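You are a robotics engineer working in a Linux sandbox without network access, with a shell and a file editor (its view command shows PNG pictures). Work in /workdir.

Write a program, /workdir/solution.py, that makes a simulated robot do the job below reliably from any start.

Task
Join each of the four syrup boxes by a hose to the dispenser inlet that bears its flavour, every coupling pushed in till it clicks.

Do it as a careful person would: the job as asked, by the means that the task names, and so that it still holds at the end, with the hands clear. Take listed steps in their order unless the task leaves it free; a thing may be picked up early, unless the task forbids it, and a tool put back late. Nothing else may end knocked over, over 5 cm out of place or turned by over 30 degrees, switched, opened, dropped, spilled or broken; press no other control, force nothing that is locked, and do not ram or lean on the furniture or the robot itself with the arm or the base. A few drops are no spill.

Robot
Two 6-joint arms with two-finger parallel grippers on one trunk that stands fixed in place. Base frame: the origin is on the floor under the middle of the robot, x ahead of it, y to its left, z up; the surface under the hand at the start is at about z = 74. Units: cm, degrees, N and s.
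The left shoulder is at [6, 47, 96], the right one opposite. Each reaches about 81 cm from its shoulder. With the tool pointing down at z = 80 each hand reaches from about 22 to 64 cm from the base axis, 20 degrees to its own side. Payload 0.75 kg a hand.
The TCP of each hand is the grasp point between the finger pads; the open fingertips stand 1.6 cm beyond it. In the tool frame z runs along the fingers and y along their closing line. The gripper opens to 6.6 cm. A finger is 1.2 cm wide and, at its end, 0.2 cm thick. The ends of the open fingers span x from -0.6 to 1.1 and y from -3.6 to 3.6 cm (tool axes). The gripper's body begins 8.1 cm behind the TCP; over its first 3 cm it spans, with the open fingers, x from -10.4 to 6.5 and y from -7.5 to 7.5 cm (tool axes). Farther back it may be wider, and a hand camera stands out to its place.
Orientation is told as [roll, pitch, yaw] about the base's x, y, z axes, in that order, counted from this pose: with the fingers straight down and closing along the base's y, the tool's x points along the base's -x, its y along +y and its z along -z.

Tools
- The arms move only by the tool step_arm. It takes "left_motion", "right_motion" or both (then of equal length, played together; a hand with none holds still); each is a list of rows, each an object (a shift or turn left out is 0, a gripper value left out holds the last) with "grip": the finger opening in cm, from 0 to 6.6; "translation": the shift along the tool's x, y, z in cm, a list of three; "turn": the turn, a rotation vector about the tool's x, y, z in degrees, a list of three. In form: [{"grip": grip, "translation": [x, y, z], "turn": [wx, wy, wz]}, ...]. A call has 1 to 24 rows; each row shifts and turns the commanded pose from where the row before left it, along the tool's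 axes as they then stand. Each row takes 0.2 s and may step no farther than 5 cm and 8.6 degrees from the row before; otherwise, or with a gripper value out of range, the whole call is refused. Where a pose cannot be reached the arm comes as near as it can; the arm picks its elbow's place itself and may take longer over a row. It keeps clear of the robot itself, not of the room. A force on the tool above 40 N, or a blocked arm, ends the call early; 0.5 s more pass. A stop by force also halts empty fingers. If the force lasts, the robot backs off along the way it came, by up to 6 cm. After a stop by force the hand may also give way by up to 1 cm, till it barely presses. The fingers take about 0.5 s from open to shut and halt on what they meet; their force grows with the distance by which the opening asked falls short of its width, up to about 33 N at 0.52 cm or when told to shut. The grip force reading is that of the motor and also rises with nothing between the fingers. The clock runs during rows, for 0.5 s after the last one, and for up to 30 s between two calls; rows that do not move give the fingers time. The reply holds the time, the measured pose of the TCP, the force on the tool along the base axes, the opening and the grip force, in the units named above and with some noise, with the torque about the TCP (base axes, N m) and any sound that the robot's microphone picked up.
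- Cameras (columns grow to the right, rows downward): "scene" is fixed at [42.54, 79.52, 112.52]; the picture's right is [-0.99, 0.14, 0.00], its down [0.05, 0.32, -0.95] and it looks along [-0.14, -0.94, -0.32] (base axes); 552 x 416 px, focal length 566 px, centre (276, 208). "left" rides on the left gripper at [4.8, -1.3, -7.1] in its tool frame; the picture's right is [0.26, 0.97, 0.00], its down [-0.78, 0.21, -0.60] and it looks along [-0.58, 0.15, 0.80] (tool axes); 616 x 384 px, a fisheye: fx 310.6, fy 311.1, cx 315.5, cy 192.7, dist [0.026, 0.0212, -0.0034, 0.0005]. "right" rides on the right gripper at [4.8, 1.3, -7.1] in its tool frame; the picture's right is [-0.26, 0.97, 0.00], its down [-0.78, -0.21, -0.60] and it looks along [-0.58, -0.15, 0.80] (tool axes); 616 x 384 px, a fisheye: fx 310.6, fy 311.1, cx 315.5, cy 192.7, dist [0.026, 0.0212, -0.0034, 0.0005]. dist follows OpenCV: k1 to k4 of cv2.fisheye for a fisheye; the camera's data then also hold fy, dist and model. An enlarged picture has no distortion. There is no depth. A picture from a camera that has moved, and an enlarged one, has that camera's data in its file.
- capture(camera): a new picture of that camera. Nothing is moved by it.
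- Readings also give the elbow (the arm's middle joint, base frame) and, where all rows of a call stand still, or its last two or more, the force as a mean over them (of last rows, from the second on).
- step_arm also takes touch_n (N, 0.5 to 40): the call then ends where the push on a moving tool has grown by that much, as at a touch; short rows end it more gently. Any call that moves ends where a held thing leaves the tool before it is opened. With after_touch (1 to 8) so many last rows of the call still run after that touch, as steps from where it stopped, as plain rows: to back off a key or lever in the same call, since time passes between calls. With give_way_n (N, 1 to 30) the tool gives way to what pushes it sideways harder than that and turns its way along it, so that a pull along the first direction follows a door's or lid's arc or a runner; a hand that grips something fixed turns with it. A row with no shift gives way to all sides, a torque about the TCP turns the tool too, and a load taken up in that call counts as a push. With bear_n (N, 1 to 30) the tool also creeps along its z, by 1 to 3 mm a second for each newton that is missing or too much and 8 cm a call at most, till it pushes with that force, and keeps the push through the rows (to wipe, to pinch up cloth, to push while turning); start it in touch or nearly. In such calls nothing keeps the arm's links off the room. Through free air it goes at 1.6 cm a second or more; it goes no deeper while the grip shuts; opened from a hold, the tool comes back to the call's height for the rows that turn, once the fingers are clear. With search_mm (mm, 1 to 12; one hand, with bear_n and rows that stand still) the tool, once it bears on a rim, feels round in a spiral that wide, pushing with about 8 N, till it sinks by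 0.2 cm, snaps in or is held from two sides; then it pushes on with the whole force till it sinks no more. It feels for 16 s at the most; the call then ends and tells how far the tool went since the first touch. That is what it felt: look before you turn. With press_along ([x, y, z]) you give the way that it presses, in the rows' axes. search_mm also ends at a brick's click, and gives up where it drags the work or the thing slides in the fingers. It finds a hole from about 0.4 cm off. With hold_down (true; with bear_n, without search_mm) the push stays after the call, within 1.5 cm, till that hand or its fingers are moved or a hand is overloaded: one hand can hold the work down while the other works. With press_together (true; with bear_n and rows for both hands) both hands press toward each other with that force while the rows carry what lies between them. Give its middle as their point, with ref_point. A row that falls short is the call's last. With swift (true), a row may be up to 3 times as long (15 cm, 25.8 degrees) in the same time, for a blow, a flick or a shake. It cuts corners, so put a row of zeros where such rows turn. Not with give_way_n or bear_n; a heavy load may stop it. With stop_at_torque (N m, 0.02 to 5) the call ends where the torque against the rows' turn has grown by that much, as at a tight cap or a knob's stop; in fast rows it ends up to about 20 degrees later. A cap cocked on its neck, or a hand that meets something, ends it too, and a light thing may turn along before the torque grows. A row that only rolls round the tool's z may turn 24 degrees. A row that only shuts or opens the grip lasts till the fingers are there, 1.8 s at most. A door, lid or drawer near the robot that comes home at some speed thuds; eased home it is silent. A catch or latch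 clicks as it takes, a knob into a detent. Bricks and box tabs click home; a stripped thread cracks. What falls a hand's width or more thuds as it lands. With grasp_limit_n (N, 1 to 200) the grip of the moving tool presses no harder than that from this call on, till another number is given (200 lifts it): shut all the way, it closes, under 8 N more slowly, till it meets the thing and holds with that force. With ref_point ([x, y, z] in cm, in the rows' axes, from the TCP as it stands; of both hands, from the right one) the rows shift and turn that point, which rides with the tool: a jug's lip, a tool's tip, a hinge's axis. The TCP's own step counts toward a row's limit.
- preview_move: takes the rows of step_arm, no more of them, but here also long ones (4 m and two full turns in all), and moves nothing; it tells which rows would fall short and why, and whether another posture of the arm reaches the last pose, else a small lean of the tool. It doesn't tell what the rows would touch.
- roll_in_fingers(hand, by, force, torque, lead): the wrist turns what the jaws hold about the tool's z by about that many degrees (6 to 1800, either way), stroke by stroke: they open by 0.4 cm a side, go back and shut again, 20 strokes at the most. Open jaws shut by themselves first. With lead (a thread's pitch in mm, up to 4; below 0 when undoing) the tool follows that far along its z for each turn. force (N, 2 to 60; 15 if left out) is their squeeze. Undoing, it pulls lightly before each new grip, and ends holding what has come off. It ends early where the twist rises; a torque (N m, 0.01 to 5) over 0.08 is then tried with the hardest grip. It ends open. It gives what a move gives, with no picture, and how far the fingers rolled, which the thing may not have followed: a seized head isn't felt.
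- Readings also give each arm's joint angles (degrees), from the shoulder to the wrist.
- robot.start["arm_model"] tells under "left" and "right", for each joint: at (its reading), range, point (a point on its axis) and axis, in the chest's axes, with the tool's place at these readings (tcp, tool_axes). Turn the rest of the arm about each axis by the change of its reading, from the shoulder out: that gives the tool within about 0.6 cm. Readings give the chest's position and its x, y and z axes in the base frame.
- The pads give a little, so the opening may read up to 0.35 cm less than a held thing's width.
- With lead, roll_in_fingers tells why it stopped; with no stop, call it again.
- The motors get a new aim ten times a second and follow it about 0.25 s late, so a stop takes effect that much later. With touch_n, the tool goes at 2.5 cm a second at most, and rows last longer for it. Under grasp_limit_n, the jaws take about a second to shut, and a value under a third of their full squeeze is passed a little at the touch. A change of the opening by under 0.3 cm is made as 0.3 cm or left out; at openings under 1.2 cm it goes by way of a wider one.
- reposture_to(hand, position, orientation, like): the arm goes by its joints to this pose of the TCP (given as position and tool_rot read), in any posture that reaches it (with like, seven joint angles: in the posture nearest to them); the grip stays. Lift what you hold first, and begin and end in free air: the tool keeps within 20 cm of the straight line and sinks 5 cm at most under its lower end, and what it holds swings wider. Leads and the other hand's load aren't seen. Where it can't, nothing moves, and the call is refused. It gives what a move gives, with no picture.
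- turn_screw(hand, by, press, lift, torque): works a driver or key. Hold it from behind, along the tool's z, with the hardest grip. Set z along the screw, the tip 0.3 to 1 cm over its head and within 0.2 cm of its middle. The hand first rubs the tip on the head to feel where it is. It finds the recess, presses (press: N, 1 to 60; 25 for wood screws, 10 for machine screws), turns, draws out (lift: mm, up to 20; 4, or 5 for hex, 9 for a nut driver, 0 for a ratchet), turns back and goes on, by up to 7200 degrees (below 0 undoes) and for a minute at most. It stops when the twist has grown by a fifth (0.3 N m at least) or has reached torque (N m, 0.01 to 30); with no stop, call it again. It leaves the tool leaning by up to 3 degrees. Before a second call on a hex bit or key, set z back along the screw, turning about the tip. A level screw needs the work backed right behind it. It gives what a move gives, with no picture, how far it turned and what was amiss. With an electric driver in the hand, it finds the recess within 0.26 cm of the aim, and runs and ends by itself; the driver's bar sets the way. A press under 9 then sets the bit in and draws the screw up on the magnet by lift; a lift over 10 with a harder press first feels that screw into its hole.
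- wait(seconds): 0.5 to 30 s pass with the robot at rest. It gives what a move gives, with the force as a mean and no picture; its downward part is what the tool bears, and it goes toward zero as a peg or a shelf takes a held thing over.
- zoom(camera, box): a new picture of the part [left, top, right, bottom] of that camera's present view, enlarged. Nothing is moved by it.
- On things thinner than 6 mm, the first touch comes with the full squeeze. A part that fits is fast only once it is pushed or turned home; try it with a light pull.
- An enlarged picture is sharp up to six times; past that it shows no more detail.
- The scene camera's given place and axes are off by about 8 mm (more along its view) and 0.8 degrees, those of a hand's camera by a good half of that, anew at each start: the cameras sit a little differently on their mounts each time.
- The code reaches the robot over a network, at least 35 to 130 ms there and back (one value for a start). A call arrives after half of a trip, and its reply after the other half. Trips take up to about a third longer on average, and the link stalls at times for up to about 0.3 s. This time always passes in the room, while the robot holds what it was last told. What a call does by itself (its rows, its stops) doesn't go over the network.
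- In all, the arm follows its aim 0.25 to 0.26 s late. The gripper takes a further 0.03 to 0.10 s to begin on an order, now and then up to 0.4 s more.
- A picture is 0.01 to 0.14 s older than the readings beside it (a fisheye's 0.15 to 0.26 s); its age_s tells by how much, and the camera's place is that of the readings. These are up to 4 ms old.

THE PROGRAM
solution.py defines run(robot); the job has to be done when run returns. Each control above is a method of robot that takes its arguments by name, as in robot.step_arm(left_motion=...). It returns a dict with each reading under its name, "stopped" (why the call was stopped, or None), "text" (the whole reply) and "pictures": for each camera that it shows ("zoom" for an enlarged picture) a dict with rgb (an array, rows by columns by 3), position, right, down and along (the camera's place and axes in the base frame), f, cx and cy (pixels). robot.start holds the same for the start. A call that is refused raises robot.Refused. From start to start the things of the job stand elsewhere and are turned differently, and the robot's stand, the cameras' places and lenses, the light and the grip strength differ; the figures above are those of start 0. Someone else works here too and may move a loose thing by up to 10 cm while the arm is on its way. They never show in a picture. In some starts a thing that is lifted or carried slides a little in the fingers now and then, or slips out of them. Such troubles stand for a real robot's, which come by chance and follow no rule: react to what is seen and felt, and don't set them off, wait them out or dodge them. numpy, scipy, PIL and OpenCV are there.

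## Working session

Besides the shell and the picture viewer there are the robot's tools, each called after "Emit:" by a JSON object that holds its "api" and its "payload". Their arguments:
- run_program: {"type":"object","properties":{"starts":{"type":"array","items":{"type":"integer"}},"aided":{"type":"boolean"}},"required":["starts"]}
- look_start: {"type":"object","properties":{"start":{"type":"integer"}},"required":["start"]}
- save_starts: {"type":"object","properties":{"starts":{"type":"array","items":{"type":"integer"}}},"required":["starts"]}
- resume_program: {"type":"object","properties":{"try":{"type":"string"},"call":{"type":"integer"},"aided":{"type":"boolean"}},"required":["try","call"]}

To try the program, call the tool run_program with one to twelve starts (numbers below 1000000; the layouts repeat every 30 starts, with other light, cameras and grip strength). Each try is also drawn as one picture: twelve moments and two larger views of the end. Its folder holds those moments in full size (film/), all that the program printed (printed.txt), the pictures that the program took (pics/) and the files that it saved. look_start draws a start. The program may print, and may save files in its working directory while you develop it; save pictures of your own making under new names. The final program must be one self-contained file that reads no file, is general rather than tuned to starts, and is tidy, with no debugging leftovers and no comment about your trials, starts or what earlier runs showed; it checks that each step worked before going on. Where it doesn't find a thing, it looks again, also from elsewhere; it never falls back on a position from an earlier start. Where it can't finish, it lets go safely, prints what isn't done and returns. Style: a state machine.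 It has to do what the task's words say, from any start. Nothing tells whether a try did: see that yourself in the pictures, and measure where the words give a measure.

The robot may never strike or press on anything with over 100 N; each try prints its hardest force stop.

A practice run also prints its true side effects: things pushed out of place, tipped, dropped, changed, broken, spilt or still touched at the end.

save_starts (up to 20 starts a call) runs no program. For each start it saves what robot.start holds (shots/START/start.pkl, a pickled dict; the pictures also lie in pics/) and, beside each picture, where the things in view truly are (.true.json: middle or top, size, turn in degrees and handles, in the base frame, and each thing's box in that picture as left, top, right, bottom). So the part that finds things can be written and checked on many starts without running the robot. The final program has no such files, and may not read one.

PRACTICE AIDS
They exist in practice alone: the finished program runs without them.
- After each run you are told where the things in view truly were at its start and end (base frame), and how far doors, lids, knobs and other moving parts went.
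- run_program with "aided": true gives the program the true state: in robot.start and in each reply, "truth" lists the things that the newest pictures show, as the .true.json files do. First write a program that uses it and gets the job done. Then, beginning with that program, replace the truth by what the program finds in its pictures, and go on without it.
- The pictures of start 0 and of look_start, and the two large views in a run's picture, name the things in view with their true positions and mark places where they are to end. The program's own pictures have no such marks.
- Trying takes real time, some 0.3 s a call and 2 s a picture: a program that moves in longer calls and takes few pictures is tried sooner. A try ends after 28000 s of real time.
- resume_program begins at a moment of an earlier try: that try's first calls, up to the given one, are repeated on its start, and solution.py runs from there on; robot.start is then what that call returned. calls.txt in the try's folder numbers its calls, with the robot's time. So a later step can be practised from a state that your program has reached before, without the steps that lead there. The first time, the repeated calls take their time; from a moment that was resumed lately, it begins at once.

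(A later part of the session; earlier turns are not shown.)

```bash
cd /workdir/dev; cat parts/f_hand.py; cat parts/c_arm.py
```

```text
# ------------------------------------------------------------------ handling a coupling

def hover(arm, goal, **options):
    """Goes to a pose by way of the height at which the hand clears the boxes."""
    above = goal.raised_to(CARRY_HEIGHT + 2)
    arm.follow(arm.route(arm.aim, above if arm.reaches(above) else goal) + [goal], **options)


def look_from_above(arm, survey, coupling, grasp):
    """How far off the survey this arm finds a coupling, when it looks from just above it."""
    middle, forward = coupling.at(COUPLING.middle), coupling.axis if grasp.backward else -coupling.axis
    for tilt, roll in sorted(itertools.product((0, 12, 25, 35), (0, 12, -12, 24, -24)), key=np.linalg.norm):
        axes = hand_axes(forward, tilt, roll)
        pose = Pose(middle - axes @ (arm.camera + [-8, 0, 22]), axes).raised_to(CARRY_HEIGHT + 1)
        if arm.reaches(pose, spare=1) and survey.obstacles.hand_clearance(pose, 6.6) > 2.5:
            break
    else:
        pose = backed_off(grasp.pose(coupling), 5).raised_to(CARRY_HEIGHT)
    hover(arm, pose, grip=6.6)
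    area = HoseMap([arm.picture()], middle - 10, middle + 10)
    offset, likeness = area.offset_from(survey.map, middle)
    note('  above', tilt, roll, offset, likeness)
    keep('above', area, coupling, offset)
    if likeness < 0.4:
        raise Setback('the hoses no longer lie as they did')
    return offset


class Covered(Setback):
    """A close look does not show a coupling in the open."""


def see_coupling(arm, guess, roughly):
    """A lying coupling, from a close look at where it is guessed to be, `roughly` or by an earlier look."""
    middle, level = guess.at(COUPLING.middle), unit(guess.axis * LEVEL)
    picture = arm.close_up(arm.picture(), middle, 5 if roughly else 4)
    flat, steep = (axes_near(level, (-12, -6, 0, 6, 12), pitches) for pitches in [(-12, -6, 0, 5, 10, 15), (-18, -8, 0, 12, 20, 28)])
    for sideways, deep, axes in [(1.8, 1.5, flat), (2.8, 2, steep)] if roughly else [(0.6, 0.5, [guess.axis]), (0.8, 1.5, flat)]:
        found, share = locate(picture, COUPLING, guess, shifts_in_view(picture, middle, sideways, deep), axes)
        note('  lying', found.origin - guess.origin, found.axis, share)
        if share > 0.62 and found.at(COUPLING.middle)[2] < middle[2] + 2.3:
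            return found
    raise Covered('the coupling does not lie open where it was')


def see_stretch(arm, guess, roughly):
    """Likewise a stretch of hose."""
    middle, left = guess.at(COUPLING.middle), axes_along(guess.axis)[1]
    area = HoseMap([arm.picture()], middle - 8, middle + 8)
    options = [lying(middle + aside * left, axis) for axis in axes_near(guess.axis, range(-12, 13, 4))
               for aside in np.linspace(-1, 1, 41) * (2 if roughly else 0.8)]
    found = max(options, key=lambda stretch: area.share(area.white, stretch) - 0.1 * distance(stretch, guess))
    note('  stretch', found.at(3.1) - middle, area.share(area.white, found))
    keep('above', area, found, 0)
    if area.share(area.white, found) < 0.5:
        raise Setback('the hose does not lie where it was')
    return found


def approach(arm, survey, coupling, grasp):
    """Brings the open fingers over a surveyed coupling; returns that as the hand finds it."""
    coupling = coupling.shifted(look_from_above(arm, survey, coupling, grasp))
    hover(arm, backed_off(grasp.pose(coupling), 5.5), grip=4.2)
    return (see_stretch if grasp.on_hose else see_coupling)(arm, coupling, roughly=True)


def descend(arm, goal, upward, lowest):
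    """Lowers the fingers in short steps until they touch something or are down; returns their height above the goal."""
    for _ in range(20):
        height = (arm.pose.position - goal.position) @ upward
        note('   down', arm.pose.position - goal.position, arm.force)
        if arm.force @ upward > 7:
            arm.follow([arm.aim.shifted(0.25 * upward)])
            break
        if height < lowest + 0.2:
            break
        arm.correct(goal.shifted(max(lowest, height - (0.55 if height > 0.6 else 0.25)) * upward))
    return height


def take(arm, coupling, grasp):
    """Grips a lying coupling from just above it; returns how it lies in the tool's axes."""
    arm.correct(backed_off(grasp.pose(coupling), 3.2))
    coupling = (see_stretch if grasp.on_hose else see_coupling)(arm, coupling, roughly=False)
    goal, upward = grasp.pose(coupling), grasp.upward(coupling)
    arm.correct(goal.shifted(2.4 * upward), grip=grasp.opening)
    # A hose is so thin that the fingertips have to touch the table.
    if descend(arm, goal, upward, -1.2 if grasp.on_hose else 0) > 0.75:
        raise Setback('a finger has come down on something')
    arm.grip(0, grasp_limit_n=GENTLE if grasp.on_hose else 200)
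    note('  opening', arm.opening)
    check_grip(arm, grasp)
    return coupling.to_tool(arm.pose)


def lift(arm, held, grasp):
    lifted = arm.aim.shifted(2 * UP)
    back = 2 * held.to_base(arm.pose).axis + UP
    arm.follow([lifted, lifted.shifted(back), backed_off(lifted, 5).raised_to(CARRY_HEIGHT)], step=2.5)
    check_grip(arm, grasp)


def pull(arm, tug):
    """Draws a gently gripped hose along, step by step. A hose that comes taut pries at the fingers; then the hand goes back."""
    offset, poses, squeeze = arm.aim.position - tug.grasp.pose(tug.stretch).position, [arm.aim], arm.squeeze
    for pose in tug.way:
        poses += arm.route(poses[-1], pose.shifted(offset))
    steps = [poses[0]]
    for pose in poses[1:]:
        steps += divided(steps[-1], pose, 0.5)
    steps = steps[::-4][::-1]
    for count, step in enumerate(steps):
        way = unit(step.position - arm.aim.position + 1e-9)
        arm.follow([step], step=2.5)
        note('   down', arm.squeeze, arm.force @ way, arm.opening)
        if arm.squeeze > squeeze + 7 or arm.force @ way < -16:
            arm.follow(steps[count::-1][:6], step=2.5)
            raise Setback('the hose is caught')
        check_grip(arm, tug.grasp)
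GENTLE = 3


def check_grip(arm, grasp):
    least, most = (0.25, 1.2) if grasp.on_hose else (1.45, 2.0)
    if not least < arm.opening < most:
        raise Setback('the fingers do not hold what they should')


def lay_down(arm, goal):
    hover(arm, goal.shifted(3 * UP), step=3)
    arm.correct(goal.shifted(1.5 * UP))
    arm.correct(goal.shifted(0.3 * UP))
    note('  laid', arm.pose.position - goal.position)


def let_go(arm):
    """Opens the fingers a little and draws them off upward."""
    arm.aim = arm.aim if np.linalg.norm(arm.aim.position - arm.pose.position) < 5 else arm.pose
    arm.grip(np.clip(arm.opening, 3.0, 6.6), grasp_limit_n=200)
    if arm.aim.position[2] < CARRY_HEIGHT:
        clear = backed_off(arm.aim, 5)
        arm.follow([clear, clear.raised_to(CARRY_HEIGHT + 2)], step=2.5)


def see_held(arm, picture, held):
    """The coupling between the fingers, in the tool's axes; where it is not to be made out, it stays as it was `held`."""
    guess = held.to_base(arm.pose)
    coupling, share = refine(picture, COUPLING, guess)
    if share < 0.65:
        shifts = grid(np.arange(-1.4, 1.41, 0.1), np.arange(-0.4, 0.41, 0.1), np.arange(-0.9, 0.91, 0.15))
        pitched = [turn(np.radians(pitch) * arm.pose.axes[:, 1]) @ guess.axis for pitch in range(-30, 31, 5)]
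        coupling, share = max((coupling, share), locate(picture, COUPLING, guess, shifts @ axes_along(guess.axis), pitched),
                              key=lambda fit: fit[1])
    coupling = coupling.to_tool(arm.pose)
    note('  held', coupling, share)
    between_fingers = abs(coupling.at(COUPLING.middle)[1]) < 0.35 and abs(coupling.axis[1]) < 0.2
    return coupling if share > LEAST_SHARE and between_fingers else held


def fingertip_view(arm, overview):
    return arm.close_up(overview, overview.eye + 10 * overview.ray((320, 175)), 3.8)


def search_socket(arm, overview, flavour, guess):
    """The socket of this flavour near the guess, as the overview shows it, or None."""
    middle = guess.at(SOCKET.middle)
    spots = overview.point(np.reshape(colour_spots(overview, flavour, overview.pixels_per_cm(middle), 0.06), (-1, 2)), middle[2])
    for spot in sorted(spots, key=lambda spot: np.linalg.norm(spot - middle))[:2]:
        if np.linalg.norm(spot - middle) < 13:
            socket = fit_socket(arm.close_up(overview, spot, 3.5), flavour, spot, guess.axis, (-16, -8, 0, 8, 16), 2.5)
            note('  spot', spot - middle, socket)
            if socket is not None:
                return socket
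    return None


def find_socket(arm, held, flavour, guess, roll):
    """Carries the coupling to above the socket and looks for it; returns the hold and the socket as seen from there."""
    axes = plugging_pose(held, guess, 0, roll).axes
    for sight in ((-4.5, -7, 20), (-4.5, 7, 20), (-10, -9, 24), (-2, 9, 24)):
        pose = Pose(guess.origin - axes @ (arm.camera + np.multiply(sight, [1, -arm.side, 1])), axes).raised_to(CARRY_HEIGHT)
        if arm.reaches(pose):
            arm.travel(pose, step=3.5)
            overview = arm.picture()
            socket = search_socket(arm, overview, flavour, guess)
            if socket is not None:
                return see_held(arm, fingertip_view(arm, overview), held), socket
    raise Setback('the socket is not to be seen')


class Plugging:
    """Leads a held coupling into a socket by sight, and presses it home."""

    def __init__(self, arm, held, socket, flavour, roll):
        self.arm, self.held, self.socket, self.roll = arm, held, socket, roll
        front = self.pose(4.5)
        arm.travel(front.shifted(front.axes @ [0, -1.2 * arm.side, 0] + 0.7 * UP), step=3)
        self.overview, middle = arm.picture(), socket.at(SOCKET.middle)
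        self.socket = fit_socket(arm.close_up(self.overview, middle, 3.5), flavour, middle, socket.axis, range(-10, 11, 5), 1.5)
        if self.socket is None:
            raise Setback('the socket is lost from sight')
        self.lags, self.twist = {}, 0

    def pose(self, gap, twist=0):
        return plugging_pose(self.held, self.socket, gap, self.roll + twist)

    def tip(self):
        """How deep the tip is in the socket, and how far off its axis."""
        depth, *aside = axes_along(self.socket.axis) @ (self.arm.pose.to_base(self.held.origin) - self.socket.origin)
        return depth, np.linalg.norm(aside)

    def measure(self, settled):
        """Fits the coupling and, unless that hides it, the socket anew in one picture; a `settled` socket keeps its axis."""
        picture = fingertip_view(self.arm, self.overview)
        self.held = see_held(self.arm, picture, self.held)
        coupling = self.held.to_base(self.arm.pose)
        options = dict(fixed_axis=settled, covered=lambda points: COUPLING.hides(coupling, picture.eye, points))
        fit = refine(picture, SOCKET, self.socket, **options)
        if 0 < fit[1] < 0.7:
            shifts = shifts_in_view(picture, self.socket.at(SOCKET.middle), 0.8, 0.5)
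            axes = axes_near(self.socket.axis, (0,) if settled else (-5, 0, 5))
            fit = max(fit, locate(picture, SOCKET, self.socket, shifts, axes, **options), key=lambda fit: fit[1])
        if fit[1] > LEAST_SHARE:
            self.socket = fit[0]
        note('  socket', *fit, 'tip', *self.tip(), np.degrees(axes_along(self.socket.axis) @ -coupling.axis)[1:])

    def rehearse(self):
        """Twists to and fro in free air, to learn how the joints lag either way."""
        for twist in (-TWIST, TWIST, -TWIST):
            self.arm.follow([self.pose(3, twist)], step=3)
            self.lags[twist] = self.arm.lag()
        self.arm.follow([self.pose(3)], step=3)

    def line_up(self):
        for gap in (2.4, 1.7, 1.1, 0.5, 0.35, 0.25):
            self.arm.correct(self.pose(gap))
            self.measure(settled=gap < 1.5)
            if gap < 1 and self.tip()[1] < 0.1:
                return

    def enter(self):
        """Pushes straight on from before the mouth; returns whether the tip has gone in."""
        arm = self.arm
        arm.correct(self.pose(0.05))
        lag, axis = arm.lag(), self.socket.axis
        for force in (3, 6, 9, 12, 15, 18):
            pose = self.pose(-np.clip(self.tip()[0] + 0.15, 0, STEM_LENGTH))
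            arm.follow([arm.pressing(pose, lag, force * axis, self.socket.origin)], step=3)
            note('   straight', force, *self.tip(), np.array(arm.reply[arm.name + '_force']))
            if self.tip()[0] > 0.7 or self.tip()[1] > 0.5:
                break
        self.measure(settled=True)
        return self.tip()[0] > 0.3 and self.tip()[1] < 0.25

    def strokes(self, forces):
        """Presses with these forces in turn while twisting to and fro, which eases the seal; yields after each stroke."""
        arm = self.arm
        for force, twist in itertools.product(forces, (TWIST, -TWIST, TWIST, -TWIST)):
            gap = -min(self.tip()[0], STEM_LENGTH + 0.3)
            arm.follow([arm.pressing(self.pose(gap, angle), self.lags[twist], force * self.socket.axis, self.socket.origin)
                        for angle in np.linspace(self.twist, twist, 5)], step=3)
            self.twist = twist
            note('   stroke', force, twist, *self.tip(), np.array(arm.reply[arm.name + '_force']), arm.clicks)
            yield

    def ease_off(self):
        arm = self.arm
        arm.follow([arm.pressing(arm.pose, np.mean(list(self.lags.values()), 0), np.zeros(3), self.socket.origin)], step=3)

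    def press_home(self):
        """Returns whether the coupling has clicked home; if not, it is out of the socket again."""
        clicks = self.arm.clicks
        if self.enter() and self.arm.clicks == clicks:
            for _ in self.strokes((12, 14, 16, 18, 20, 22, 24)):
                if self.arm.clicks > clicks or self.tip()[1] > 0.7:
                    break
        if self.arm.clicks > clicks:
            self.ease_off()
            return True
        self.draw_out()
        return False

    def draw_out(self):
        if self.tip()[0] > 0.3 and not any(self.tip()[0] < 0 for _ in self.strokes((-6, -10, -14, -17, -20))):
            self.ease_off()
            raise Stuck('the coupling neither clicks nor comes out')
        self.arm.follow([self.pose(1.5, self.twist), self.pose(3)], step=2)
        self.twist = 0


class Stuck(Setback):
    """The coupling sits in a socket, so the hand must not carry it off."""

# ------------------------------------------------------------------ the arms

# The hand's housing, its rail, the motor with the wrist, and the camera: from and to along each of the tool's axes.
HAND_BODY = np.concatenate([grid(*(np.linspace(low, high, int((high - low) / 2.5) + 2) for low, high in part)) for part in (
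    [(-10.4, -5), (-2.4, 2.4), (-14, -9.3)], [(-3, 3), (-7.5, 7.5), (-10.5, -7.6)],
    [(-3.3, 3), (-3, 3), (-28, -10)], [(3.5, 7), (-3.3, 3.3), (-10, -6.5)])])


class Arm:
    """One arm: its kinematics, its newest readings and the pose that it is told to keep."""
    JOINTS = [0, 1, 3, 4, 5, 6]
    STIFFNESS = np.array([75, 230, 250, 55, 90, 17]) * 100.0
    REACH = 58.5
    LEAST_WRIST_BEND = np.radians(14)
    TRUNK_FRONT, TRUNK_TOP = 16.8, 90

    def __init__(self, robot, name):
        self.robot, self.name = robot, name
        self.side = 1 if name == 'left' else -1
        model = robot.start['arm_model'][name]
        chest = Pose(np.array(robot.start['chest position']), np.array(robot.start['chest axes']).T)
        self.home_angles = np.radians(model['at'])[self.JOINTS]
        self.limits = np.radians(model['range'])[self.JOINTS]
        self.pivots = chest.to_base(np.array(model['point'])[self.JOINTS])
        self.hinges = unit(np.array(model['axis'])[self.JOINTS] @ chest.axes.T)
        self.home = Pose(chest.to_base(np.array(model['tcp'])), chest.axes @ np.array(model['tool_axes']).T)
        self.shoulder = self.pivots[1]
        self.wrist = self.home.to_tool(self.pivots[4])
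        self.clicks = 0
        self.read(robot.start)
        self.aim = self.pose
        self.camera = self.pose.to_tool(np.array(robot.start['pictures'][name]['position']))
        self.camera_error, self.calibrated = np.zeros(3), False

    def read(self, reply):
        self.reply = reply
        self.clicks += 'snap' in reply['text']
        rotation = Rotation.from_euler('xyz', reply[self.name + '_tool_rot'], degrees=True).as_matrix()
        self.pose = Pose(np.array(reply[self.name + '_position']), rotation @ HAND_DOWN)
        self.angles = np.radians(reply[self.name + '_joint angles'])[self.JOINTS]
        self.opening, self.squeeze = reply[self.name + '_opening'], reply[self.name + '_grasp_force']
        self.force = np.array(reply[self.name + '_force'])

    def forward(self, angles):
        """The tool's pose and the Jacobian at these joint angles."""
        rotation, shift, hinges, pivots = np.eye(3), np.zeros(3), [], []
        steps = turn(self.hinges * (angles - self.home_angles)[:, None])
        for hinge, pivot, step in zip(self.hinges, self.pivots, steps):
            hinges.append(rotation @ hinge)
            pivots.append(rotation @ pivot + shift)
            rotation = rotation @ step
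            shift = pivots[-1] - rotation @ pivot
        pose = Pose(rotation @ self.home.position + shift, rotation @ self.home.axes)
        return pose, np.c_[np.cross(hinges, pose.position - pivots), hinges].T

    def solve(self, pose):
        """The joint angles for a pose, with the elbow up and the wrist bent downward."""
        angles = self.home_angles.copy()
        now, wanted = self.pivots[4] - self.shoulder, pose.to_base(self.wrist) - self.shoulder
        angles[0] += self.hinges[0, 2] * (np.arctan2(wanted[1], wanted[0]) - np.arctan2(now[1], now[0]))
        for _ in range(6):
            reached, jacobian = self.forward(angles)
            wrist = reached.to_base(self.wrist)
            slopes = jacobian[:3, :3] + np.cross(jacobian[3:, :3].T, wrist - reached.position).T
            angles[:3] += np.clip(np.linalg.solve(slopes, self.shoulder + wanted - wrist), -0.6, 0.6)
        angles[3:] = 0
        straight, jacobian = self.forward(angles)
        forearm, hinge, fingers = jacobian[3:, 3:].T
        frame = np.array([forearm, hinge, np.cross(forearm, hinge)])
        rest = frame @ pose.axes @ straight.axes.T @ frame.T
        angles[3:] = Rotation.from_matrix(rest).as_euler('XYX') * [1, 1, np.sign(forearm @ fingers)]
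        return angles

    def stretch(self, pose):
        return np.linalg.norm(pose.to_base(self.wrist) - self.shoulder)

    def reaches(self, pose, spare=0.0):
        x, _, z = pose.to_base(HAND_BODY).T
        blocked = (x < self.TRUNK_FRONT + 0.4 * spare) & (z < self.TRUNK_TOP) | (z < TABLE + 1.5)
        if blocked.any() or not 22 < self.stretch(pose) < self.REACH - spare:
            return False
        angles = self.solve(pose)
        margins = 0.1 + spare * np.array([0, 0, 0, 0, 0, 0.15])
        within = (angles > self.limits[:, 0] + margins) & (angles < self.limits[:, 1] - margins)
        return within.all() and angles[4] > self.LEAST_WRIST_BEND + np.radians(3 * spare)

    def route(self, start, goal):
        """Poses along a smooth motion of the joints that does not sag below the straight way."""
        first, last = self.solve(start), self.solve(goal)
        count = int(np.degrees(np.abs(last - first).max()) / 4) + 1
        poses = []
        for share in np.arange(1, count) / count:
            height = start.position[2] + share * (goal.position[2] - start.position[2])
            poses.append(self.forward(first + share * (last - first))[0].raised_to(height))
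        return poses + [goal]

    def follow(self, poses, step=4.5, grip=None, **options):
        """Goes straight from pose to pose. Any stop but an awaited touch is a setback."""
        aims = [self.aim]
        for goal in poses:
            aims += divided(aims[-1], goal, step)
        rows = [{'translation': list(a.to_tool(b.position)), 'turn': list(np.degrees(turn_vector(a.axes.T @ b.axes)))}
                for a, b in zip(aims, aims[1:])]
        rows.append({})
        if grip is not None:
            rows[0]['grip'] = grip
        for first in range(0, len(rows), 24):
            self.read(self.robot.step_arm(**{self.name + '_motion': rows[first:first + 24]}, **options))
            if 'lies on the row' in self.reply['text']:
                way = unit(aims[-1].position - aims[0].position)
                self.aim = aims[0].shifted((self.pose.position - aims[0].position) @ way * way)
                return
            if self.reply['stopped'] or 'out of reach' in self.reply['text']:
                note('STOP', self.name, self.reply['stopped'], self.pose.position, aims[-1].position)
                self.aim = self.pose
                raise Setback(self.reply['stopped'] or 'a pose is out of reach')
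        self.aim = aims[-1]

    def travel(self, goal, **options):
        self.follow(self.route(self.aim, goal), **options)

    def correct(self, goal, **options):
        """Moves the aim by what the readings lack of the goal, which makes up for friction and sag."""
        aim = Pose(self.aim.position + goal.position - self.pose.position, goal.axes @ self.pose.axes.T @ self.aim.axes)
        self.follow([aim], step=1.5, **options)

    def renew_aim(self):
        """Tells the robot the aim outright, since rows only add to an aim that stops may have changed."""
        angles = Rotation.from_matrix(self.aim.axes @ HAND_DOWN).as_euler('xyz', degrees=True)
        self.read(self.robot.reposture_to(hand=self.name, position=list(self.aim.position), orientation=list(angles),
                                          like=self.reply[self.name + '_joint angles']))

    def grip(self, opening, **options):
        self.follow([], grip=opening, **options)

    def lag(self):
        """By how much friction and load keep each joint from its aim."""
        return self.solve(self.aim) - self.solve(self.pose)

    def pressing(self, pose, lag, force, point):
        """The aim at which the soft joints, held at this pose and lagging so, exert this force through this point."""
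        angles = self.solve(pose)
        torques = self.forward(angles)[1].T @ np.r_[force, np.cross(point - pose.position, force)]
        return self.forward(angles + lag + torques / self.STIFFNESS)[0]

    def calibrate_camera(self):
        """Learns from a picture of the open fingers where the camera really sits on the hand."""
        picture = Picture(self.robot.capture(camera=self.name)['pictures'][self.name])
        picture.eye, picture.axes = self.pose.to_tool(picture.eye), picture.axes @ self.pose.axes
        shifts = grid(*[np.arange(-1.8, 1.81, 0.15)] * 3)
        line, share = locate(picture, Fingers(self.opening), Line(np.zeros(3), X), shifts, [X], 0.12, fixed_axis=True)
        if share > 0.6:
            self.camera, self.camera_error, self.calibrated = picture.eye - line.origin, line.origin, True
        note('  camera', self.name, line.origin, share)

    def develop(self, data):
        picture = Picture(data)
        picture.eye -= self.pose.axes @ self.camera_error
        picture.leave_out(Fingers(self.opening), self.pose)
        return picture

    def picture(self):
        return self.develop(self.robot.capture(camera=self.name)['pictures'][self.name])

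    def close_up(self, overview, point, radius):
        """An enlarged picture of the surroundings of a point in the overview."""
        half = np.clip(radius * overview.pixels_per_cm(point), 52, 150)
        centre = np.clip(overview.project(point), half, overview.size - half)
        box = [int(value) for value in (*(centre - half), *(centre + half))]
        return self.develop(self.robot.zoom(camera=self.name, box=box)['pictures']['zoom'])
```

```bash
cd /workdir/dev; cat parts/d_map.py; cat sim.py
```

```text
# ------------------------------------------------------------------ a map of the hoses

def join_views(pictures):
    """Turns pictures taken from one spot so that each agrees with the one before."""
    finder, matcher = cv2.SIFT_create(contrastThreshold=0.02), cv2.BFMatcher(crossCheck=True)
    features = [finder.detectAndCompute(picture.rgb, picture.clear.astype('u1')) for picture in pictures]
    for i in range(1, len(pictures)):
        (known_points, known), (new_points, new) = features[i - 1], features[i]
        if min(len(known_points), len(new_points)) < 10:
            continue
        pairs = np.array([(known_points[match.queryIdx].pt, new_points[match.trainIdx].pt)
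                          for match in matcher.match(known, new)]) + 0.5
        wanted = unit(pictures[i - 1].point(pairs[:, 0], TABLE + 2) - pictures[i].eye)
        seen = pictures[i].ray(pairs[:, 1])
        correction, over_table = np.eye(3), wanted[:, 0] > -0.1
        for tolerance in np.radians([7, 3, 1.5, 0.7, 0.35]):
            agree = over_table & (np.linalg.norm(seen @ correction.T - wanted, axis=1) < tolerance)
            if agree.sum() >= 6:
                correction = Rotation.align_vectors(wanted[agree], seen[agree])[0].as_matrix()
        pictures[i].axes = pictures[i].axes @ correction.T


def disc(diameter):
    return cv2.getStructuringElement(cv2.MORPH_ELLIPSE, (int(diameter) | 1,) * 2)


class Map:
    """A level plane as the pictures show it, between two corners; columns run along x and rows along y."""
    CELL = 0.2

    def __init__(self, pictures, low, high, height):
        self.low, self.height = np.array(low[:2]), height
        size = ((np.array(high[:2]) - self.low) / self.CELL).astype(int)
        self.points = self.point(np.indices(size).T + 0.5)
        total, weights = 0, 1e-9
        for picture in pictures:
            pixels = picture.project(self.points)
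            weight = sample(cv2.distanceTransform(picture.clear.astype('u1'), cv2.DIST_L2, 3), pixels) ** 4
            total, weights = total + weight[..., None] * sample(picture.rgb, pixels), weights + weight
        self.clear = weights > 0.5
        nearest = ndimage.distance_transform_edt(~self.clear, return_distances=False, return_indices=True)
        self.log = np.log(total / weights[..., None] + 15).astype('f4')[tuple(nearest)]

    def point(self, cells):
        return np.concatenate([self.low + self.CELL * cells, np.full(cells[..., :1].shape, self.height)], -1)

    def value(self, image, points):
        cells = (points[..., :2] - self.low) / self.CELL
        return sample(image, cells.reshape(-1, cells.shape[-2], 2)).reshape(points.shape[:-1] + image.shape[2:])


def front_direction(area, flavour, socket):
    """The axis of a socket, from the level edges of the coloured label above it."""
    likeness = cv2.GaussianBlur(colour_likeness(area, flavour), (0, 0), 1.5)
    dy, dx = np.gradient(likeness)
    near = (np.abs(area.points - socket - [8, 0, 0]) < [5.5, 12, 1]).all(2)
    slants = np.degrees(np.arctan(dy[near] / (dx[near] + 1e-9)))
    votes, edges = np.histogram(slants, 71, (-35.5, 35.5), weights=np.hypot(dx, dy)[near] ** 2)
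    return heading(np.radians(edges[ndimage.gaussian_filter1d(votes, 2).argmax()] + 0.5))


def front_spots(area):
    """The coloured spots on a map at the sockets' height that have no other, such as a label's, in front of them."""
    spots = [(flavour, area.point(spot)) for flavour in FLAVOURS for spot in colour_spots(area, flavour, 1 / area.CELL, 0.11)]
    return [(flavour, point) for flavour, point in spots
            if not any(point[0] - other[0] > max(2, 0.6 * abs(point[1] - other[1])) for _, other in spots)]


def find_sockets(area):
    """The spouts of the boxes and the inlets that the map shows, by flavour and kind."""
    spots, sockets = front_spots(area), {}
    for flavour, point in spots:
        in_row = any(name != flavour and 3.5 < np.linalg.norm(other - point) < 7 for name, other in spots)
        sockets.setdefault((flavour, 'inlet' if in_row else 'box'), point)
    row = sorted((point for (_, kind), point in sockets.items() if kind == 'inlet'), key=lambda point: point[1])
    if len(row) < 3:
        raise Setback('the inlets are not in sight')
    for (flavour, kind), point in sockets.items():
        axis = front_direction(area, flavour, point) if kind == 'box' else unit(np.cross(row[-1] - row[0], UP))
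        sockets[flavour, kind] = Line(point - SOCKET.middle * axis, axis)
    return sockets


def track_sockets(area, known):
    """The known sockets where the map shows them, and the keys of those it does show; the others shift with the rest."""
    spots = front_spots(area)
    shifts = {key: [point - line.at(SOCKET.middle) for flavour, point in spots if flavour == key[0]] for key, line in known.items()}
    small = [shift for options in shifts.values() for shift in options if np.linalg.norm(shift) < 7]
    if len(small) < 2:
        raise Setback('the sockets are not in sight')
    common = np.median(small, 0)
    sockets, seen = {}, set()
    for key, line in known.items():
        # A box may have been moved aside; a spot that lies farther back is its label.
        near = [shift for shift in shifts[key] if np.linalg.norm(shift - common) < (12 if key[1] == 'box' else 2.5)
                and (shift - common)[0] < 3]
        sockets[key] = line.shifted(min(near, key=lambda shift: shift[0] + 0.3 * np.linalg.norm(shift - common), default=common))
        seen.update([key] if near else [])
    return sockets, seen


class Hose(NamedTuple):
    """A way that a hose may run, in steps of 1 cm, to the coupling at its end."""
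    path: np.ndarray
    end: Line
    cost: float


class Front(NamedTuple):
    """The ends of the cheapest ways of one length along a hose, and which ends of the front before they go on from."""
    points: np.ndarray
    angles: np.ndarray
    costs: np.ndarray
    parents: np.ndarray


def path_through(fronts, index):
    """The way that leads to this end of the last front."""
    path = []
    for front in fronts[::-1]:
        path.append(front.points[index])
        index = front.parents[index]
    return np.array(path[::-1])


class HoseMap(Map):
    """Where the white hoses and their couplings lie."""
    ANGLES = np.radians(np.arange(0, 360, 7.5))
    BENDS = np.radians([-30, -23, -17, -12, -7, -3, 0, 3, 7, 12, 17, 23, 30])
    BEAM = 2500

    def __init__(self, pictures, low, high):
        super().__init__(pictures, low, high, TABLE + 0.7)
        self.eye = pictures[-1].eye
        grey = cv2.GaussianBlur(self.log.min(2), (0, 0), 0.5)
        ground = cv2.morphologyEx(cv2.medianBlur(grey, 5), cv2.MORPH_CLOSE, disc(0.6 / self.CELL))
        lighter = grey - cv2.morphologyEx(ground, cv2.MORPH_OPEN, disc(4.4 / self.CELL))
        contrast = np.maximum(cv2.GaussianBlur(cv2.dilate(lighter, disc(2.6 / self.CELL)), (0, 0), 3), 0.45)
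        self.white = np.clip(2 * lighter / contrast - 0.5, 0, 1) * self.clear
        xx, xy, yy = (-6 * ndimage.gaussian_filter(grey, 1.3, order=order) / contrast for order in ((0, 2), (1, 1), (2, 0)))
        self.ridges = np.dstack([(xx + yy) / 2, (yy - xx) / 2, -xy])
        self.beige = cv2.medianBlur(255 * (self.log[..., 0] - self.log[..., 2] > 0.2).astype('u1'), 25) > 0
        self.room = self.CELL * ndimage.distance_transform_edt(self.clear & (self.white < 0.6)).astype('f4')
        self.taken, self.toll = 0 * self.white, 1.5 * (1 - self.white)

    @cached_property
    def coupling_scores(self):
        return np.array([self.coupling_score(angle) for angle in self.ANGLES])

    def mark_taken(self, paths):
        """Marks the ways of hoses that are done with, which later traces will shun."""
        for path in paths:
            cv2.polylines(self.taken, [((path[:, :2] - self.low) / self.CELL).astype('i4')], False, 1, round(1.2 / self.CELL))
        self.toll += 0.7 * self.taken

    def image_of(self, point):
        """Where a raised point shows on the map."""
        return self.eye + (point - self.eye) * (self.eye[2] - self.height) / (self.eye[2] - point[2])

    def sector(self, angles):
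        return np.round(angles / self.ANGLES[1]).astype(int) % len(self.ANGLES)

    def coupling_score(self, angle):
        """For each cell, how much it looks like the middle of a coupling whose hose leaves at this angle."""
        offsets = (np.indices((55, 55)).T - 27) * self.CELL
        along, aside = offsets @ heading(angle)[:2], np.abs(offsets @ heading(angle + np.pi / 2)[:2])
        kernel = 0
        for first, last, inner, outer, weight in COUPLING_ZONES:
            zone = np.clip(np.min([along - first, last - along, aside - inner, outer - aside], 0) / self.CELL + 0.5, 0, 1)
            kernel = kernel + weight * zone / zone.sum()
        return cv2.filter2D(self.white, -1, kernel.astype('f4')) - 0.3 - 0.4 * self.beige

    def score(self, coupling):
        """How much the map looks like this coupling."""
        sector = self.sector(np.arctan2(*coupling.axis[1::-1]))
        return self.value(self.coupling_scores[sector], coupling.at(COUPLING.middle)[None, None]).item()

    def share(self, image, stretch):
        """The mean of an image along a straight stretch of hose."""
        cells = stretch.at(COUPLING.middle) + grid(np.linspace(-2, 2, 9), [-0.3, 0, 0.3], [0]) @ axes_along(stretch.axis)
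        return self.value(image, cells[None]).mean()

    def crowding(self, middles, axes):
        """How near to other hoses couplings would lie at these places."""
        bodies = middles[:, None] + np.arange(-3, 4)[:, None] * axes[:, None]
        return (2.5 - np.minimum(self.value(self.room, bodies), 2.5)).mean(1) ** 2

    def couplings(self, least):
        """The couplings with at least this score, the clearest first."""
        best = self.coupling_scores.max(0)
        peaks = [tuple(peak) for peak in np.argwhere((best > least) & (best == cv2.dilate(best, disc(2.6 / self.CELL))))]
        return [lying(self.points[peak], heading(self.ANGLES[self.coupling_scores[(..., *peak)].argmax()]))
                for peak in sorted(peaks, key=lambda peak: -best[peak])]

    def trace(self, coupling, count):
        """A beam search along the white ridges from a coupling's rear: its front after each of so many steps of 1 cm."""
        aside, bend = grid(np.arange(-1.2, 1.3, 0.2), np.radians([-15, 0, 15])).T
        points = self.image_of(coupling.at(COUPLING_LENGTH)) + aside[:, None] * axes_along(coupling.axis)[1]
        angles, costs, fronts = np.arctan2(*coupling.axis[1::-1]) + bend, aside ** 2, []
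        # A hose has straight legs and a bend in its middle.
        for stiffness in np.interp(np.abs(np.arange(count) - HOSE_LENGTH / 2), [BEND_HALF, BEND_HALF + 4], [SOFT, STIFF]):
            angles = angles[:, None] + self.BENDS
            ahead, left = np.cos(angles), np.sin(angles)
            ways = np.dstack([ahead, left, 0 * angles])
            points = points[:, None] + ways
            mean, cosine, sine = np.moveaxis(self.value(self.ridges, points), -1, 0)
            ridge = np.clip(0.5 * mean + 1.5 * (cosine * (ahead ** 2 - left ** 2) + sine * 2 * ahead * left), 0, 1)
            toll = (self.value(self.toll, points) + self.value(self.toll, points - ways / 2)) / 2
            costs = (costs[:, None] + toll + 0.8 - ridge + stiffness * self.BENDS ** 2).ravel()
            order = np.argsort(costs)[:5 * self.BEAM]
            points, angles = points.reshape(-1, 3)[order], angles.ravel()[order]
            states = np.round(points[:, :2] / 0.3) @ [1e6, 1e3] + self.sector(angles)
            kept = np.sort(np.unique(states, return_index=True)[1])[:self.BEAM]
            points, angles, costs = points[kept], angles[kept], costs[order[kept]]
            fronts.append(Front(points, angles, costs, order[kept] // len(self.BENDS)))
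        return fronts

    def follow(self, coupling, edge):
        """The likely ways of the hose that leaves this coupling; one may hang over the table's edge, one may end unseen."""
        rear = coupling.at(COUPLING_LENGTH)
        length = HOSE_LENGTH + 0.7 * (rear - self.image_of(rear)) @ coupling.axis
        fronts, arrivals, hanging, blind = self.trace(coupling, int(length) + 7), [], [], []
        for count, (points, angles, costs, _) in enumerate(fronts, 1):
            ways = np.c_[np.cos(angles), np.sin(angles), 0 * angles]
            for i in np.flatnonzero((points[:, 0] < edge - 1.5) & (ways[:, 0] < -0.5) & (count < length))[:1]:
                hanging.append((costs[i] + HANGING, count, i, lying(points[i] - (length + 3 - count) * X, X)))
            if count > length - 7:
                middles = points + (COUPLING_LENGTH - COUPLING.middle) * ways
                columns, rows = np.clip((middles[:, :2] - self.low) / self.CELL, 0, np.array(self.white.shape[::-1]) - 1).astype(int).T
                scores = self.coupling_scores[self.sector(angles + np.pi), rows, columns]
                totals = costs + UNLIKENESS * (1 - np.maximum(scores, 0)) + 0.15 * (count - length) ** 2
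                arrivals += [(totals[i], count, i, lying(middles[i], -ways[i])) for i in np.flatnonzero(scores > 0.35)[:150]]
                blind += [(totals[i], count, i, lying(middles[i], -ways[i])) for i in [totals.argmin()]]
        hoses = []
        for total, count, index, end in sorted(arrivals + sorted(hanging)[:1] + sorted(blind)[:1], key=lambda arrival: arrival[0]):
            if len(hoses) < 6 and not any(same_coupling(end, other) for other in [coupling] + [hose.end for hose in hoses]):
                hoses.append(Hose(path_through(fronts[:count], index), end, total))
        return hoses

    def offset_from(self, earlier, point):
        """How far the surroundings of a point of an earlier map lie off on this one, and how alike they look."""
        reach = 5.6
        around = (np.indices(np.array(self.white.shape[::-1]) + 2 * round(reach / self.CELL)).T + 0.5) - reach / self.CELL
        now, fits = cv2.GaussianBlur(self.white, (0, 0), 2), []
        for angle in np.radians([-8, -4, 0, 4, 8]):
            points = point + (self.point(around) - point) @ turn(angle * UP)
            before = cv2.GaussianBlur(earlier.value(earlier.white, points), (0, 0), 2)
            likeness = np.nan_to_num(cv2.matchTemplate(before, now, cv2.TM_CCOEFF_NORMED, mask=self.clear.astype('f4')))
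            offsets = reach - self.CELL * np.indices(likeness.shape[::-1]).T
            likeness -= 0.003 * (offsets ** 2).sum(2)
            fits.append((likeness.max(), *offsets.reshape(-1, 2)[likeness.argmax()]))
        likeness, *offset = max(fits)
        return np.array([*offset, 0]), likeness


def lying(middle, axis):
    return Line(np.r_[middle[:2], TABLE + 0.9] - COUPLING.middle * axis, axis)


def untraced(coupling):
    """The first stretch of a coupling's hose, taken to be straight."""
    return Hose(coupling.at(COUPLING_LENGTH + np.arange(6, 0, -1)[:, None]), coupling, UNTRACED)


def same_coupling(a, b):
< truncated lines 266-315 >
...edge, w.yd + 62, 74), (99, w.yd + 62, 74), (99, w.yd - 62, 74)], (95, 122, 150))
    poly([(w.xf + x, w.yd + y, 74.4) for x, y in ((-20.3, -4.5), (-20.3, 4.5), (-3.3, 4.5), (-3.3, -4.5))], (70, 70, 72))
    for (fl, kind), l in w.sockets.items():
        s = axes_along(l.axis)[1] * (5.5 if kind == 'box' else 4); b = l.at(2.2) * LEVEL
        poly([b + s + 74 * UP, b - s + 74 * UP, b - s + 86 * UP + 20 * l.axis, b + s + 86 * UP + 20 * l.axis], (175, 140, 90) if kind == 'box' else (110, 130, 150))
    paint([s for s in segs if s[0] >= 74])
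    for (fl, kind), l in w.sockets.items(): bar(l.origin, l.at(2.2), 1.25, dict(lemon=(200, 170, 20), grape=(90, 50, 150), mint=(30, 130, 70), peach=(220, 110, 40))[fl])
    poly([(-30, -99, 89.5), (-30, 99, 89.5), (14.5, 99, 89.5), (14.5, -99, 89.5)], (35, 35, 35))
    im = cv2.GaussianBlur(cv2.resize(im, None, fx=1 / K, fy=1 / K, interpolation=cv2.INTER_AREA).astype('f4'), (0, 0), 0.6)
    im += R.noise.normal(0, 2, im.shape[:2])[..., None]
    self.clear = np.abs(self.points[..., 1] - eye[1] + 5 * np.sign(w.yd - eye[1])) < 37 if len(pictures) > 1 else np.ones(size[::-1], bool)
    self.log = np.log(np.clip(im, 0, 255) + 15).astype('f4')
Map.__init__ = draw_map; HoseMap.BEAM = 1200
def join_views(p): pass
def socket_map(p): return None
def find_sockets(a): return dict(R.w.sockets)
def track_sockets(a, known): return dict(R.w.sockets), set(known)
Arm.calibrate_camera = lambda self: None
Arm.picture = lambda self: Shot(self.pose.to_base(self.camera))
Arm.close_up = lambda self, o, *a: o
Survey.amend = lambda *a: None

def others(i, e):
    w = R.w; P = []
    for j in range(w.count):
        Q = dense(w.nodes(j), 8); P.append(Q if j != i else Q[24:] if e == 0 else Q[:-24])
        P += [w.coupling(j, f).at(np.arange(0, 5.7, .4)[:, None]) for f in (0, 1) if (j, f) != (i, e)]
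    return np.vstack(P)

def see_coupling(arm, guess, roughly):
    w = R.w; d, i, e = min((distance(w.coupling(i, e), guess) + 9 * (w.coupling(i, e).axis @ guess.axis < 0.85), i, e) for i in range(w.count) for e in (0, 1))
    c = w.coupling(i, e); body = c.at(np.arange(1, 5.3, 0.4)[:, None]); P = others(i, e); P = P[P[:, 2] > c.at(3)[2] + 0.3]
    hidden = (cdist(body[:, :2], P[:, :2]).min(1) < 0.6).mean() if len(P) else 0
    if d > 2.8 or not 74 < c.at(3.1)[2] < 77.2 or not -0.35 < c.axis[2] < 0.5 or hidden > 0.3:
        note('  not seen', d, c.at(3.1)[2], c.axis[2], hidden); raise Covered('the coupling does not lie open where it was')
    return c
def see_held(arm, picture, held): return R.w.coupling(*R.key).to_tool(arm.pose) if R.key else held
def search_socket(arm, overview, flavour, guess): return min(R.w.sockets.values(), key=lambda s: np.linalg.norm(s.origin - guess.origin))
class Plugging:
    def __init__(self, arm, held, socket, flavour, roll):
        self.arm, self.socket, self.pose = arm, socket, lambda gap: plugging_pose(held, socket, gap, roll); front = self.pose(4.5)
        arm.travel(front.shifted(front.axes @ [0, -1.2 * arm.side, 0] + 0.7 * UP), step=3)
    def rehearse(self): pass
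    def line_up(self): pass
    def press_home(self):
        self.arm.follow([self.pose(2.4), self.pose(0.1)], step=2); w = R.w; key = next(k for k, s in w.sockets.items() if np.linalg.norm(s.origin - self.socket.origin) < 1)
        f = w.frame(*R.key); w.set(*R.key, f.shifted(1.5 * self.socket.axis)); w.plugged[key] = R.key; R.key = None; w.run(0.4); return True

class Robot:
    class Refused(Exception): pass
    def __init__(self, st, seed):
        self.start = pickle.load(open(f'/workdir/shots/{st}/start.pkl', 'rb')); S, H = layout(st); rng = self.rng = np.random.default_rng([st, seed]); self.noise = np.random.default_rng(1)
        self.w = w = World(S, 4, dict(Lg=rng.uniform(13, 19), mc=rng.uniform(15, 40), mu=rng.uniform(0.3, 0.8), muh=rng.uniform(0.6, 1.0)))
        self.name, self.log, self.ims, self.events, self.key, self.t, self.limit = f'{st}.{seed}', [], [], [], None, 0, 200
        for i, (a, b, bend) in enumerate(H[1] + H[-1]):
            j = rng.normal(0, 0.5, 3) * (seed > 0); j[0] = max(j[0], w.edge + 1.5 - min(a[0], b[0]), w.edge + 3 - bend[0]); w.place(i, a + j, b + j, bend + j + rng.normal(0, 0.7, 3) * (seed > 0), (rng.uniform(-3, 3), 0), lift=0.2)
        slow = False
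        for k in (0, 2):
            C = crossings(types.SimpleNamespace(nodes=lambda i: w.nodes(i + k), yd=w.yd))
            if len(C) == 2:
                (p1, p2), want = [c[0] for c in C], [(1, 1), (1, -1), (-1, 1), (-1, -1)][(seed + k) % 4]; slow = True
                for i, sg in ((k, 1), (k + 1, -1)):
                    adr = w.m.jnt_qposadr[w.m.body(f'h{i}_0').jntadr[0]]; q = w.d.qpos[adr:adr + 7]; mid = (p1 + p2) / 2; L = np.linalg.norm((p2 - p1)[:2])
                    T = turn(np.cross(unit((p2 - p1) * LEVEL), UP) * sg * (want[1] - want[0]) * 0.45 / max(L, 4))
                    q[:3] = (mid + T @ (q[:3] * 100 - mid) + UP * (sg * (want[0] + want[1]) * 0.25 + 0.5 + 22 * abs(T[2, :2]).max())) / 100
                    q[3:] = quat(T @ Rotation.from_quat(q[[4, 5, 6, 3]]).as_matrix())
                mujoco.mj_forward(w.m, w.d)
        for _ in range(1200 * slow): mujoco.mj_step(w.m, w.d); w.d.qvel *= 0.7
        w.settle()
        self.pose = {n: Arm(self, n).pose for n in ('left', 'right')}; self.opening = dict(left=6.6, right=6.6); self.user = None; self.tension = 0
        self.slippery = OPT['trouble'] and rng.random() < 0.2; self.meddle = rng.integers(0, 9) if OPT['trouble'] and rng.random() < 0.3 else -1
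    def event(self, e): self.events.append(e); note('EVENT', e)
    def reply(self, stopped=None, force=np.zeros(3)):
        r = dict(self.start, stopped=stopped, text=stopped or '', time=self.t)
        for n, p in self.pose.items():
            r[n + '_position'] = p.position; r[n + '_tool_rot'] = Rotation.from_matrix(p.axes @ HAND_DOWN).as_euler('xyz', degrees=True)
            r[n + '_opening'] = self.opening[n]; r[n + '_force'] = force; r[n + '_grasp_force'] = min(self.limit, 33) + 2 * self.tension
        return r
    def reposture_to(self, hand, position, orientation, like): return self.reply()
    def wait(self, seconds): return self.reply()
    def capture(self, camera): return self.reply()
    def parts(self):
        """Points, radii and names of all that is round."""
        w = self.w; P, r, N_ = [], [], []
        for i in range(w.count):
            Q = dense(w.nodes(i), 10); P += list(Q); r += [0.4] * len(Q); N_ += [(i, min(k // 10, N - 1), 1) for k in range(len(Q))]
            for e in (0, 1):
                s = np.arange(0, 5.7, .25); P += list(w.coupling(i, e).at(s[:, None])); r += list(np.where((s > 1.5) & (s < 4.7), .9, .45)); N_ += [(i, e, 0)] * len(s)
        return np.array(P), np.array(r), np.array(N_)
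    def shut(self, n):
        P, r, names = self.parts(); h = self.pose[n]; L = h.to_tool(P); w = self.w
        inside = (abs(L[:, 0] - 0.3) < 0.55 + 0.5 * r) & (abs(L[:, 1]) < self.opening[n] / 2) & (L[:, 2] < 1.67) & (L[:, 2] > -2.5)
        if not inside.any(): self.opening[n] = 0; return
        groups = {}
        for k in np.flatnonzero(inside):
            i, j, hose = names[k]; g = (i, j // 3 if hose else j, hose); g = next((o for o in groups if o[0] == i and abs(L[groups[o][0], 1] - L[k, 1]) < 0.7 and abs(L[groups[o][0], 2] - L[k, 2]) < 1.2), g)
            groups.setdefault(g, []).append(k)
        G = sorted((max(v, key=lambda k: (r[k], -abs(L[k, 0] - 0.3))) for v in groups.values()), key=lambda k: (-r[k], L[k, 2])); k = G[0]
        self.opening[n] = 2 * sum(r[o] for o in G if abs(L[o, 2] - L[k, 2]) < 0.7 * (r[o] + r[k])) - 0.08
        i, j, hose = names[k]; self.user = n; self.lifted = 0
        if len(G) > 1: note('  gripped', len(G))
        if hose: w.grab_hose(i, j, h); self.key = w.key; self.hose = i
        elif (i, j) in w.plugged.values(): self.event('took a plug')
        else:
            f, c = w.frame(i, j), w.coupling(i, j); w.set(i, j, f); w.d.eq_active[2 * i + j] = 1; self.key = w.key = i, j; w.hand = h; self.hose = None
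            a = c.axis @ h.axes; a = h.axes @ unit(a * [1, 0, 1]); m = c.at(3.1); m = m - (h.to_tool(m)[1]) * h.axes[:, 1]
            w.rel = Pose(h.to_tool(f.position), h.axes.T @ f.axes); w.rel2 = Pose(h.to_tool(m - 3.1 * a), h.axes.T @ turn_between(c.axis, a) @ f.axes)
    def drop(self):
        if self.key: self.w.key = self.key; self.w.release()
        self.key, self.tension = None, 0
    def move_a_hose(self):
        w, rng = self.w, self.rng; free = [i for i in range(w.count) if not any(k[0] == i for k in w.plugged.values())]
        for _ in range(30 * bool(free)):
            i = rng.choice(free); s = rng.uniform(4, 10) * heading(rng.uniform(0, 7)); P = np.vstack([w.nodes(i), w.coupling(i, 0).origin, w.coupling(i, 1).origin]); O = np.vstack([dense(w.nodes(j)) for j in range(w.count) if j != i])
            if min(cdist(dense(P + s), O).min(), cdist(dense(P), O).min()) > 1.6 and (P + s)[:, 0].min() > w.edge + 2 and (P + s)[:, 0].max() < w.xf - 3:
                adr = w.m.jnt_qposadr[w.m.body(f'h{i}_0').jntadr[0]]; w.d.qpos[adr:adr + 3] += s / 100; w.run(0.3); note('MOVED', i, s); return
    def step_arm(self, left_motion=None, right_motion=None, grasp_limit_n=None, **options):
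        n, rows, w = ('left', left_motion, self.w) if left_motion else ('right', right_motion, self.w); self.limit = grasp_limit_n or self.limit; self.tension = 0
        for row in rows:
            self.t += 0.2; g = row.get('grip')
            if g == 4.2:
                self.meddle -= 1
                if self.meddle == -1: self.move_a_hose()
            if g == 0: self.shut(n)
            elif g is not None:
                if self.user == n: self.drop(); self.user = None
                self.opening[n] = g
            a = self.pose[n]; b = self.pose[n] = Pose(a.position + a.axes @ row.get('translation', np.zeros(3)), a.axes @ turn(np.radians(row.get('turn', np.zeros(3)))))
            if self.key and self.user == n:
                w.pull = 0; w.key = self.key; w.follow([b], 99); self.lifted += 1; self.tension = w.pull if w.pull > 6 and self.lifted > 2 else 0
                if self.tension > 20:
                    w.run(0.1); w.pull = 0; w.follow([b], 99)
                    if w.pull > 20:
                        w.follow([a], 99); self.pose[n] = a
                        if self.limit < 5 and len(rows) <= 3: self.event('guard'); return self.reply()
                        self.event('TAUT'); return self.reply('force')
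                if self.hose is None and self.rng.random() < (OPT['slip'] if self.lifted == 4 else 0.004 * self.slippery):
                    self.event('slip'); self.drop(); self.opening[n] = 0; return self.reply('the held thing left the tool')
        if self.key and self.user == n: w.run(0.2)
        h, force = self.pose[n], np.zeros(3)
        if self.user is None and h.position[2] < 79:
            tips = h.to_base(grid([-0.2, 0.3, 0.8], np.array([-1, 1]) * (self.opening[n] / 2 + 0.1), [1.67])); P, r, _ = self.parts()
            if tips[:, 2].min() < 74 or ((cdist(tips[:, :2], P[:, :2]) < 0.6 * r) & (tips[:, 2:] < P[:, 2] + 0.5 * r) & (P[:, 2] < 75.3)).any(): force = 10 * UP
        return self.reply(force=force)

def truth_line(j):
    w = R.w; p = j.coupling.at(3.1)
    if j.grasp.on_hose:
        i = int(np.argmin([np.linalg.norm((dense(w.nodes(i)) - p)[:, :2], axis=1).min() for i in range(w.count)])); ks = [k for k, v in w.plugged.items() if v[0] == i]
        return 'VHOSE' if len(ks) == 2 else 'OTHER' if j.anchor and j.anchor not in ks else ''
    d, i, e = min((distance(w.coupling(i, e), j.coupling), i, e) for i in range(w.count) for e in (0, 1)); ks = [k for k, v in w.plugged.items() if v[0] == i]
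    return 'PHANTOM' if d > 2.5 else 'WRONG' if ks != ([j.anchor] if j.anchor else []) else ''
def keep(what, *a):
    if what == 'ends': _kept['ends'] = a[1]
    if what == 'survey': _kept.pop('ends', None)
    if what == 'plan':
        j, arm = a; v = truth_line(j); kind = ('drag' if len(j.tug.way) == 4 else 'fetch') if j.grasp.on_hose else {'carry': '', 'put_down': 'shift'}[j.after_pick.__name__]
        text = f'{j.target[0][0]}{j.target[1][0]} {arm.name[0].upper()} {kind}{" ?" * j.doubtful} {v}'; R.story.append(' '.join(text.split()))
        im = draw_survey(j.survey, _kept.get('ends', ()), j.coupling, f'{R.name}:{len(R.ims)} {text}'); px = topdown(j.survey.map, k=1.5)[1]
        if j.grasp.on_hose:
            t = j.tug; cv2.polylines(im, [px([t.stretch.at(3.1)] + [p.position for p in t.way])], False, (0, 255, 255), 2); cv2.line(im, px(t.outcome.at(1)), px(t.outcome.at(5.7)), (0, 255, 0), 2)
        R.ims.append(im); note('MAP', len(R.ims) - 1, text)
        R.states.append((R.w.d.qpos.copy(), dict(R.w.plugged)))
_recover = Job.recover
def _rec(self, failed, trouble):
    R.story.append('!' + failed.__name__[:4] + ':' + ''.join(w[:3] for w in str(trouble).split() if len(w) > 3)[:12])
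    if failed.__name__ == 'choose': R.ims.append(draw_survey(self.survey, _kept.get('ends', ()), None, f'{R.name}:{len(R.ims)} {trouble}'))
    if self.attempt > 12 or any(R.w.nodes(i)[:, 2].max() < 70 for i in range(4)): self.rounds = 999
    return _recover(self, failed, trouble)
Job.recover = _rec
_finish = Job.finish
Job.finish = lambda self: None

def play(case):
    global R
    name, st, seed = case; t = time.time(); R = Robot(st, seed); R.story, R.states = [], []; Job.MOST_ROUNDS = OPT['rounds']; j = Job(R); w = R.w
    try: j.run()
    except Exception: R.event('CRASH'); note(traceback.format_exc())
    pairs = [w.plugged.get((f, 'box'), (8,))[0] == w.plugged.get((f, 'inlet'), (9,))[0] for f in FLAVOURS]
    if any(w.nodes(i)[:, 2].max() < 70 for i in range(4)): R.events.append('LOST')
    elif len(w.plugged) == 8 and not all(pairs): R.events.append('MIXED')
    ok = all(pairs) and not set(R.events) & {'TAUT', 'CRASH', 'took a plug'}
    R.ims.append(cv2.resize(w.draw(R.name + ' end'), R.ims[0].shape[1::-1]))
    pickle.dump(dict(ims=[cv2.imencode('.jpg', i)[1] for i in R.ims], log=R.log, story=R.story, states=R.states), open(f'/workdir/tmp/sim/{name}_{R.name}.pkl', 'wb'))
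    out = dict(name=R.name, ok=ok, rounds=j.rounds if j.rounds < 999 else -1, events=R.events, story=R.story, t=time.time() - t)
    with open(f'/workdir/tmp/sim/{name}.txt', 'a') as f: f.write(json.dumps(out) + '\n')

if __name__ == '__main__':
    name, cases = sys.argv[1], []; os.makedirs('/workdir/tmp/sim', exist_ok=True)
    for a in sys.argv[2:]:
        if a.endswith('.py'): exec(open(a).read())
        elif '=' in a: k, v = a.split('='); (OPT if k in OPT else globals())[k] = eval(v)
        else:
            st, seed = a.split('.'); cases += [(name, s, int(seed)) for s in (range(30) if st == 'all' else sorted({c[0] for c in CROSS}) if st == 'x' else map(int, st.split(',')))]
    if os.path.exists(f'/workdir/tmp/sim/{name}.txt'): os.remove(f'/workdir/tmp/sim/{name}.txt')
    with Pool(2) as pool: pool.map(play, cases, 1)
```

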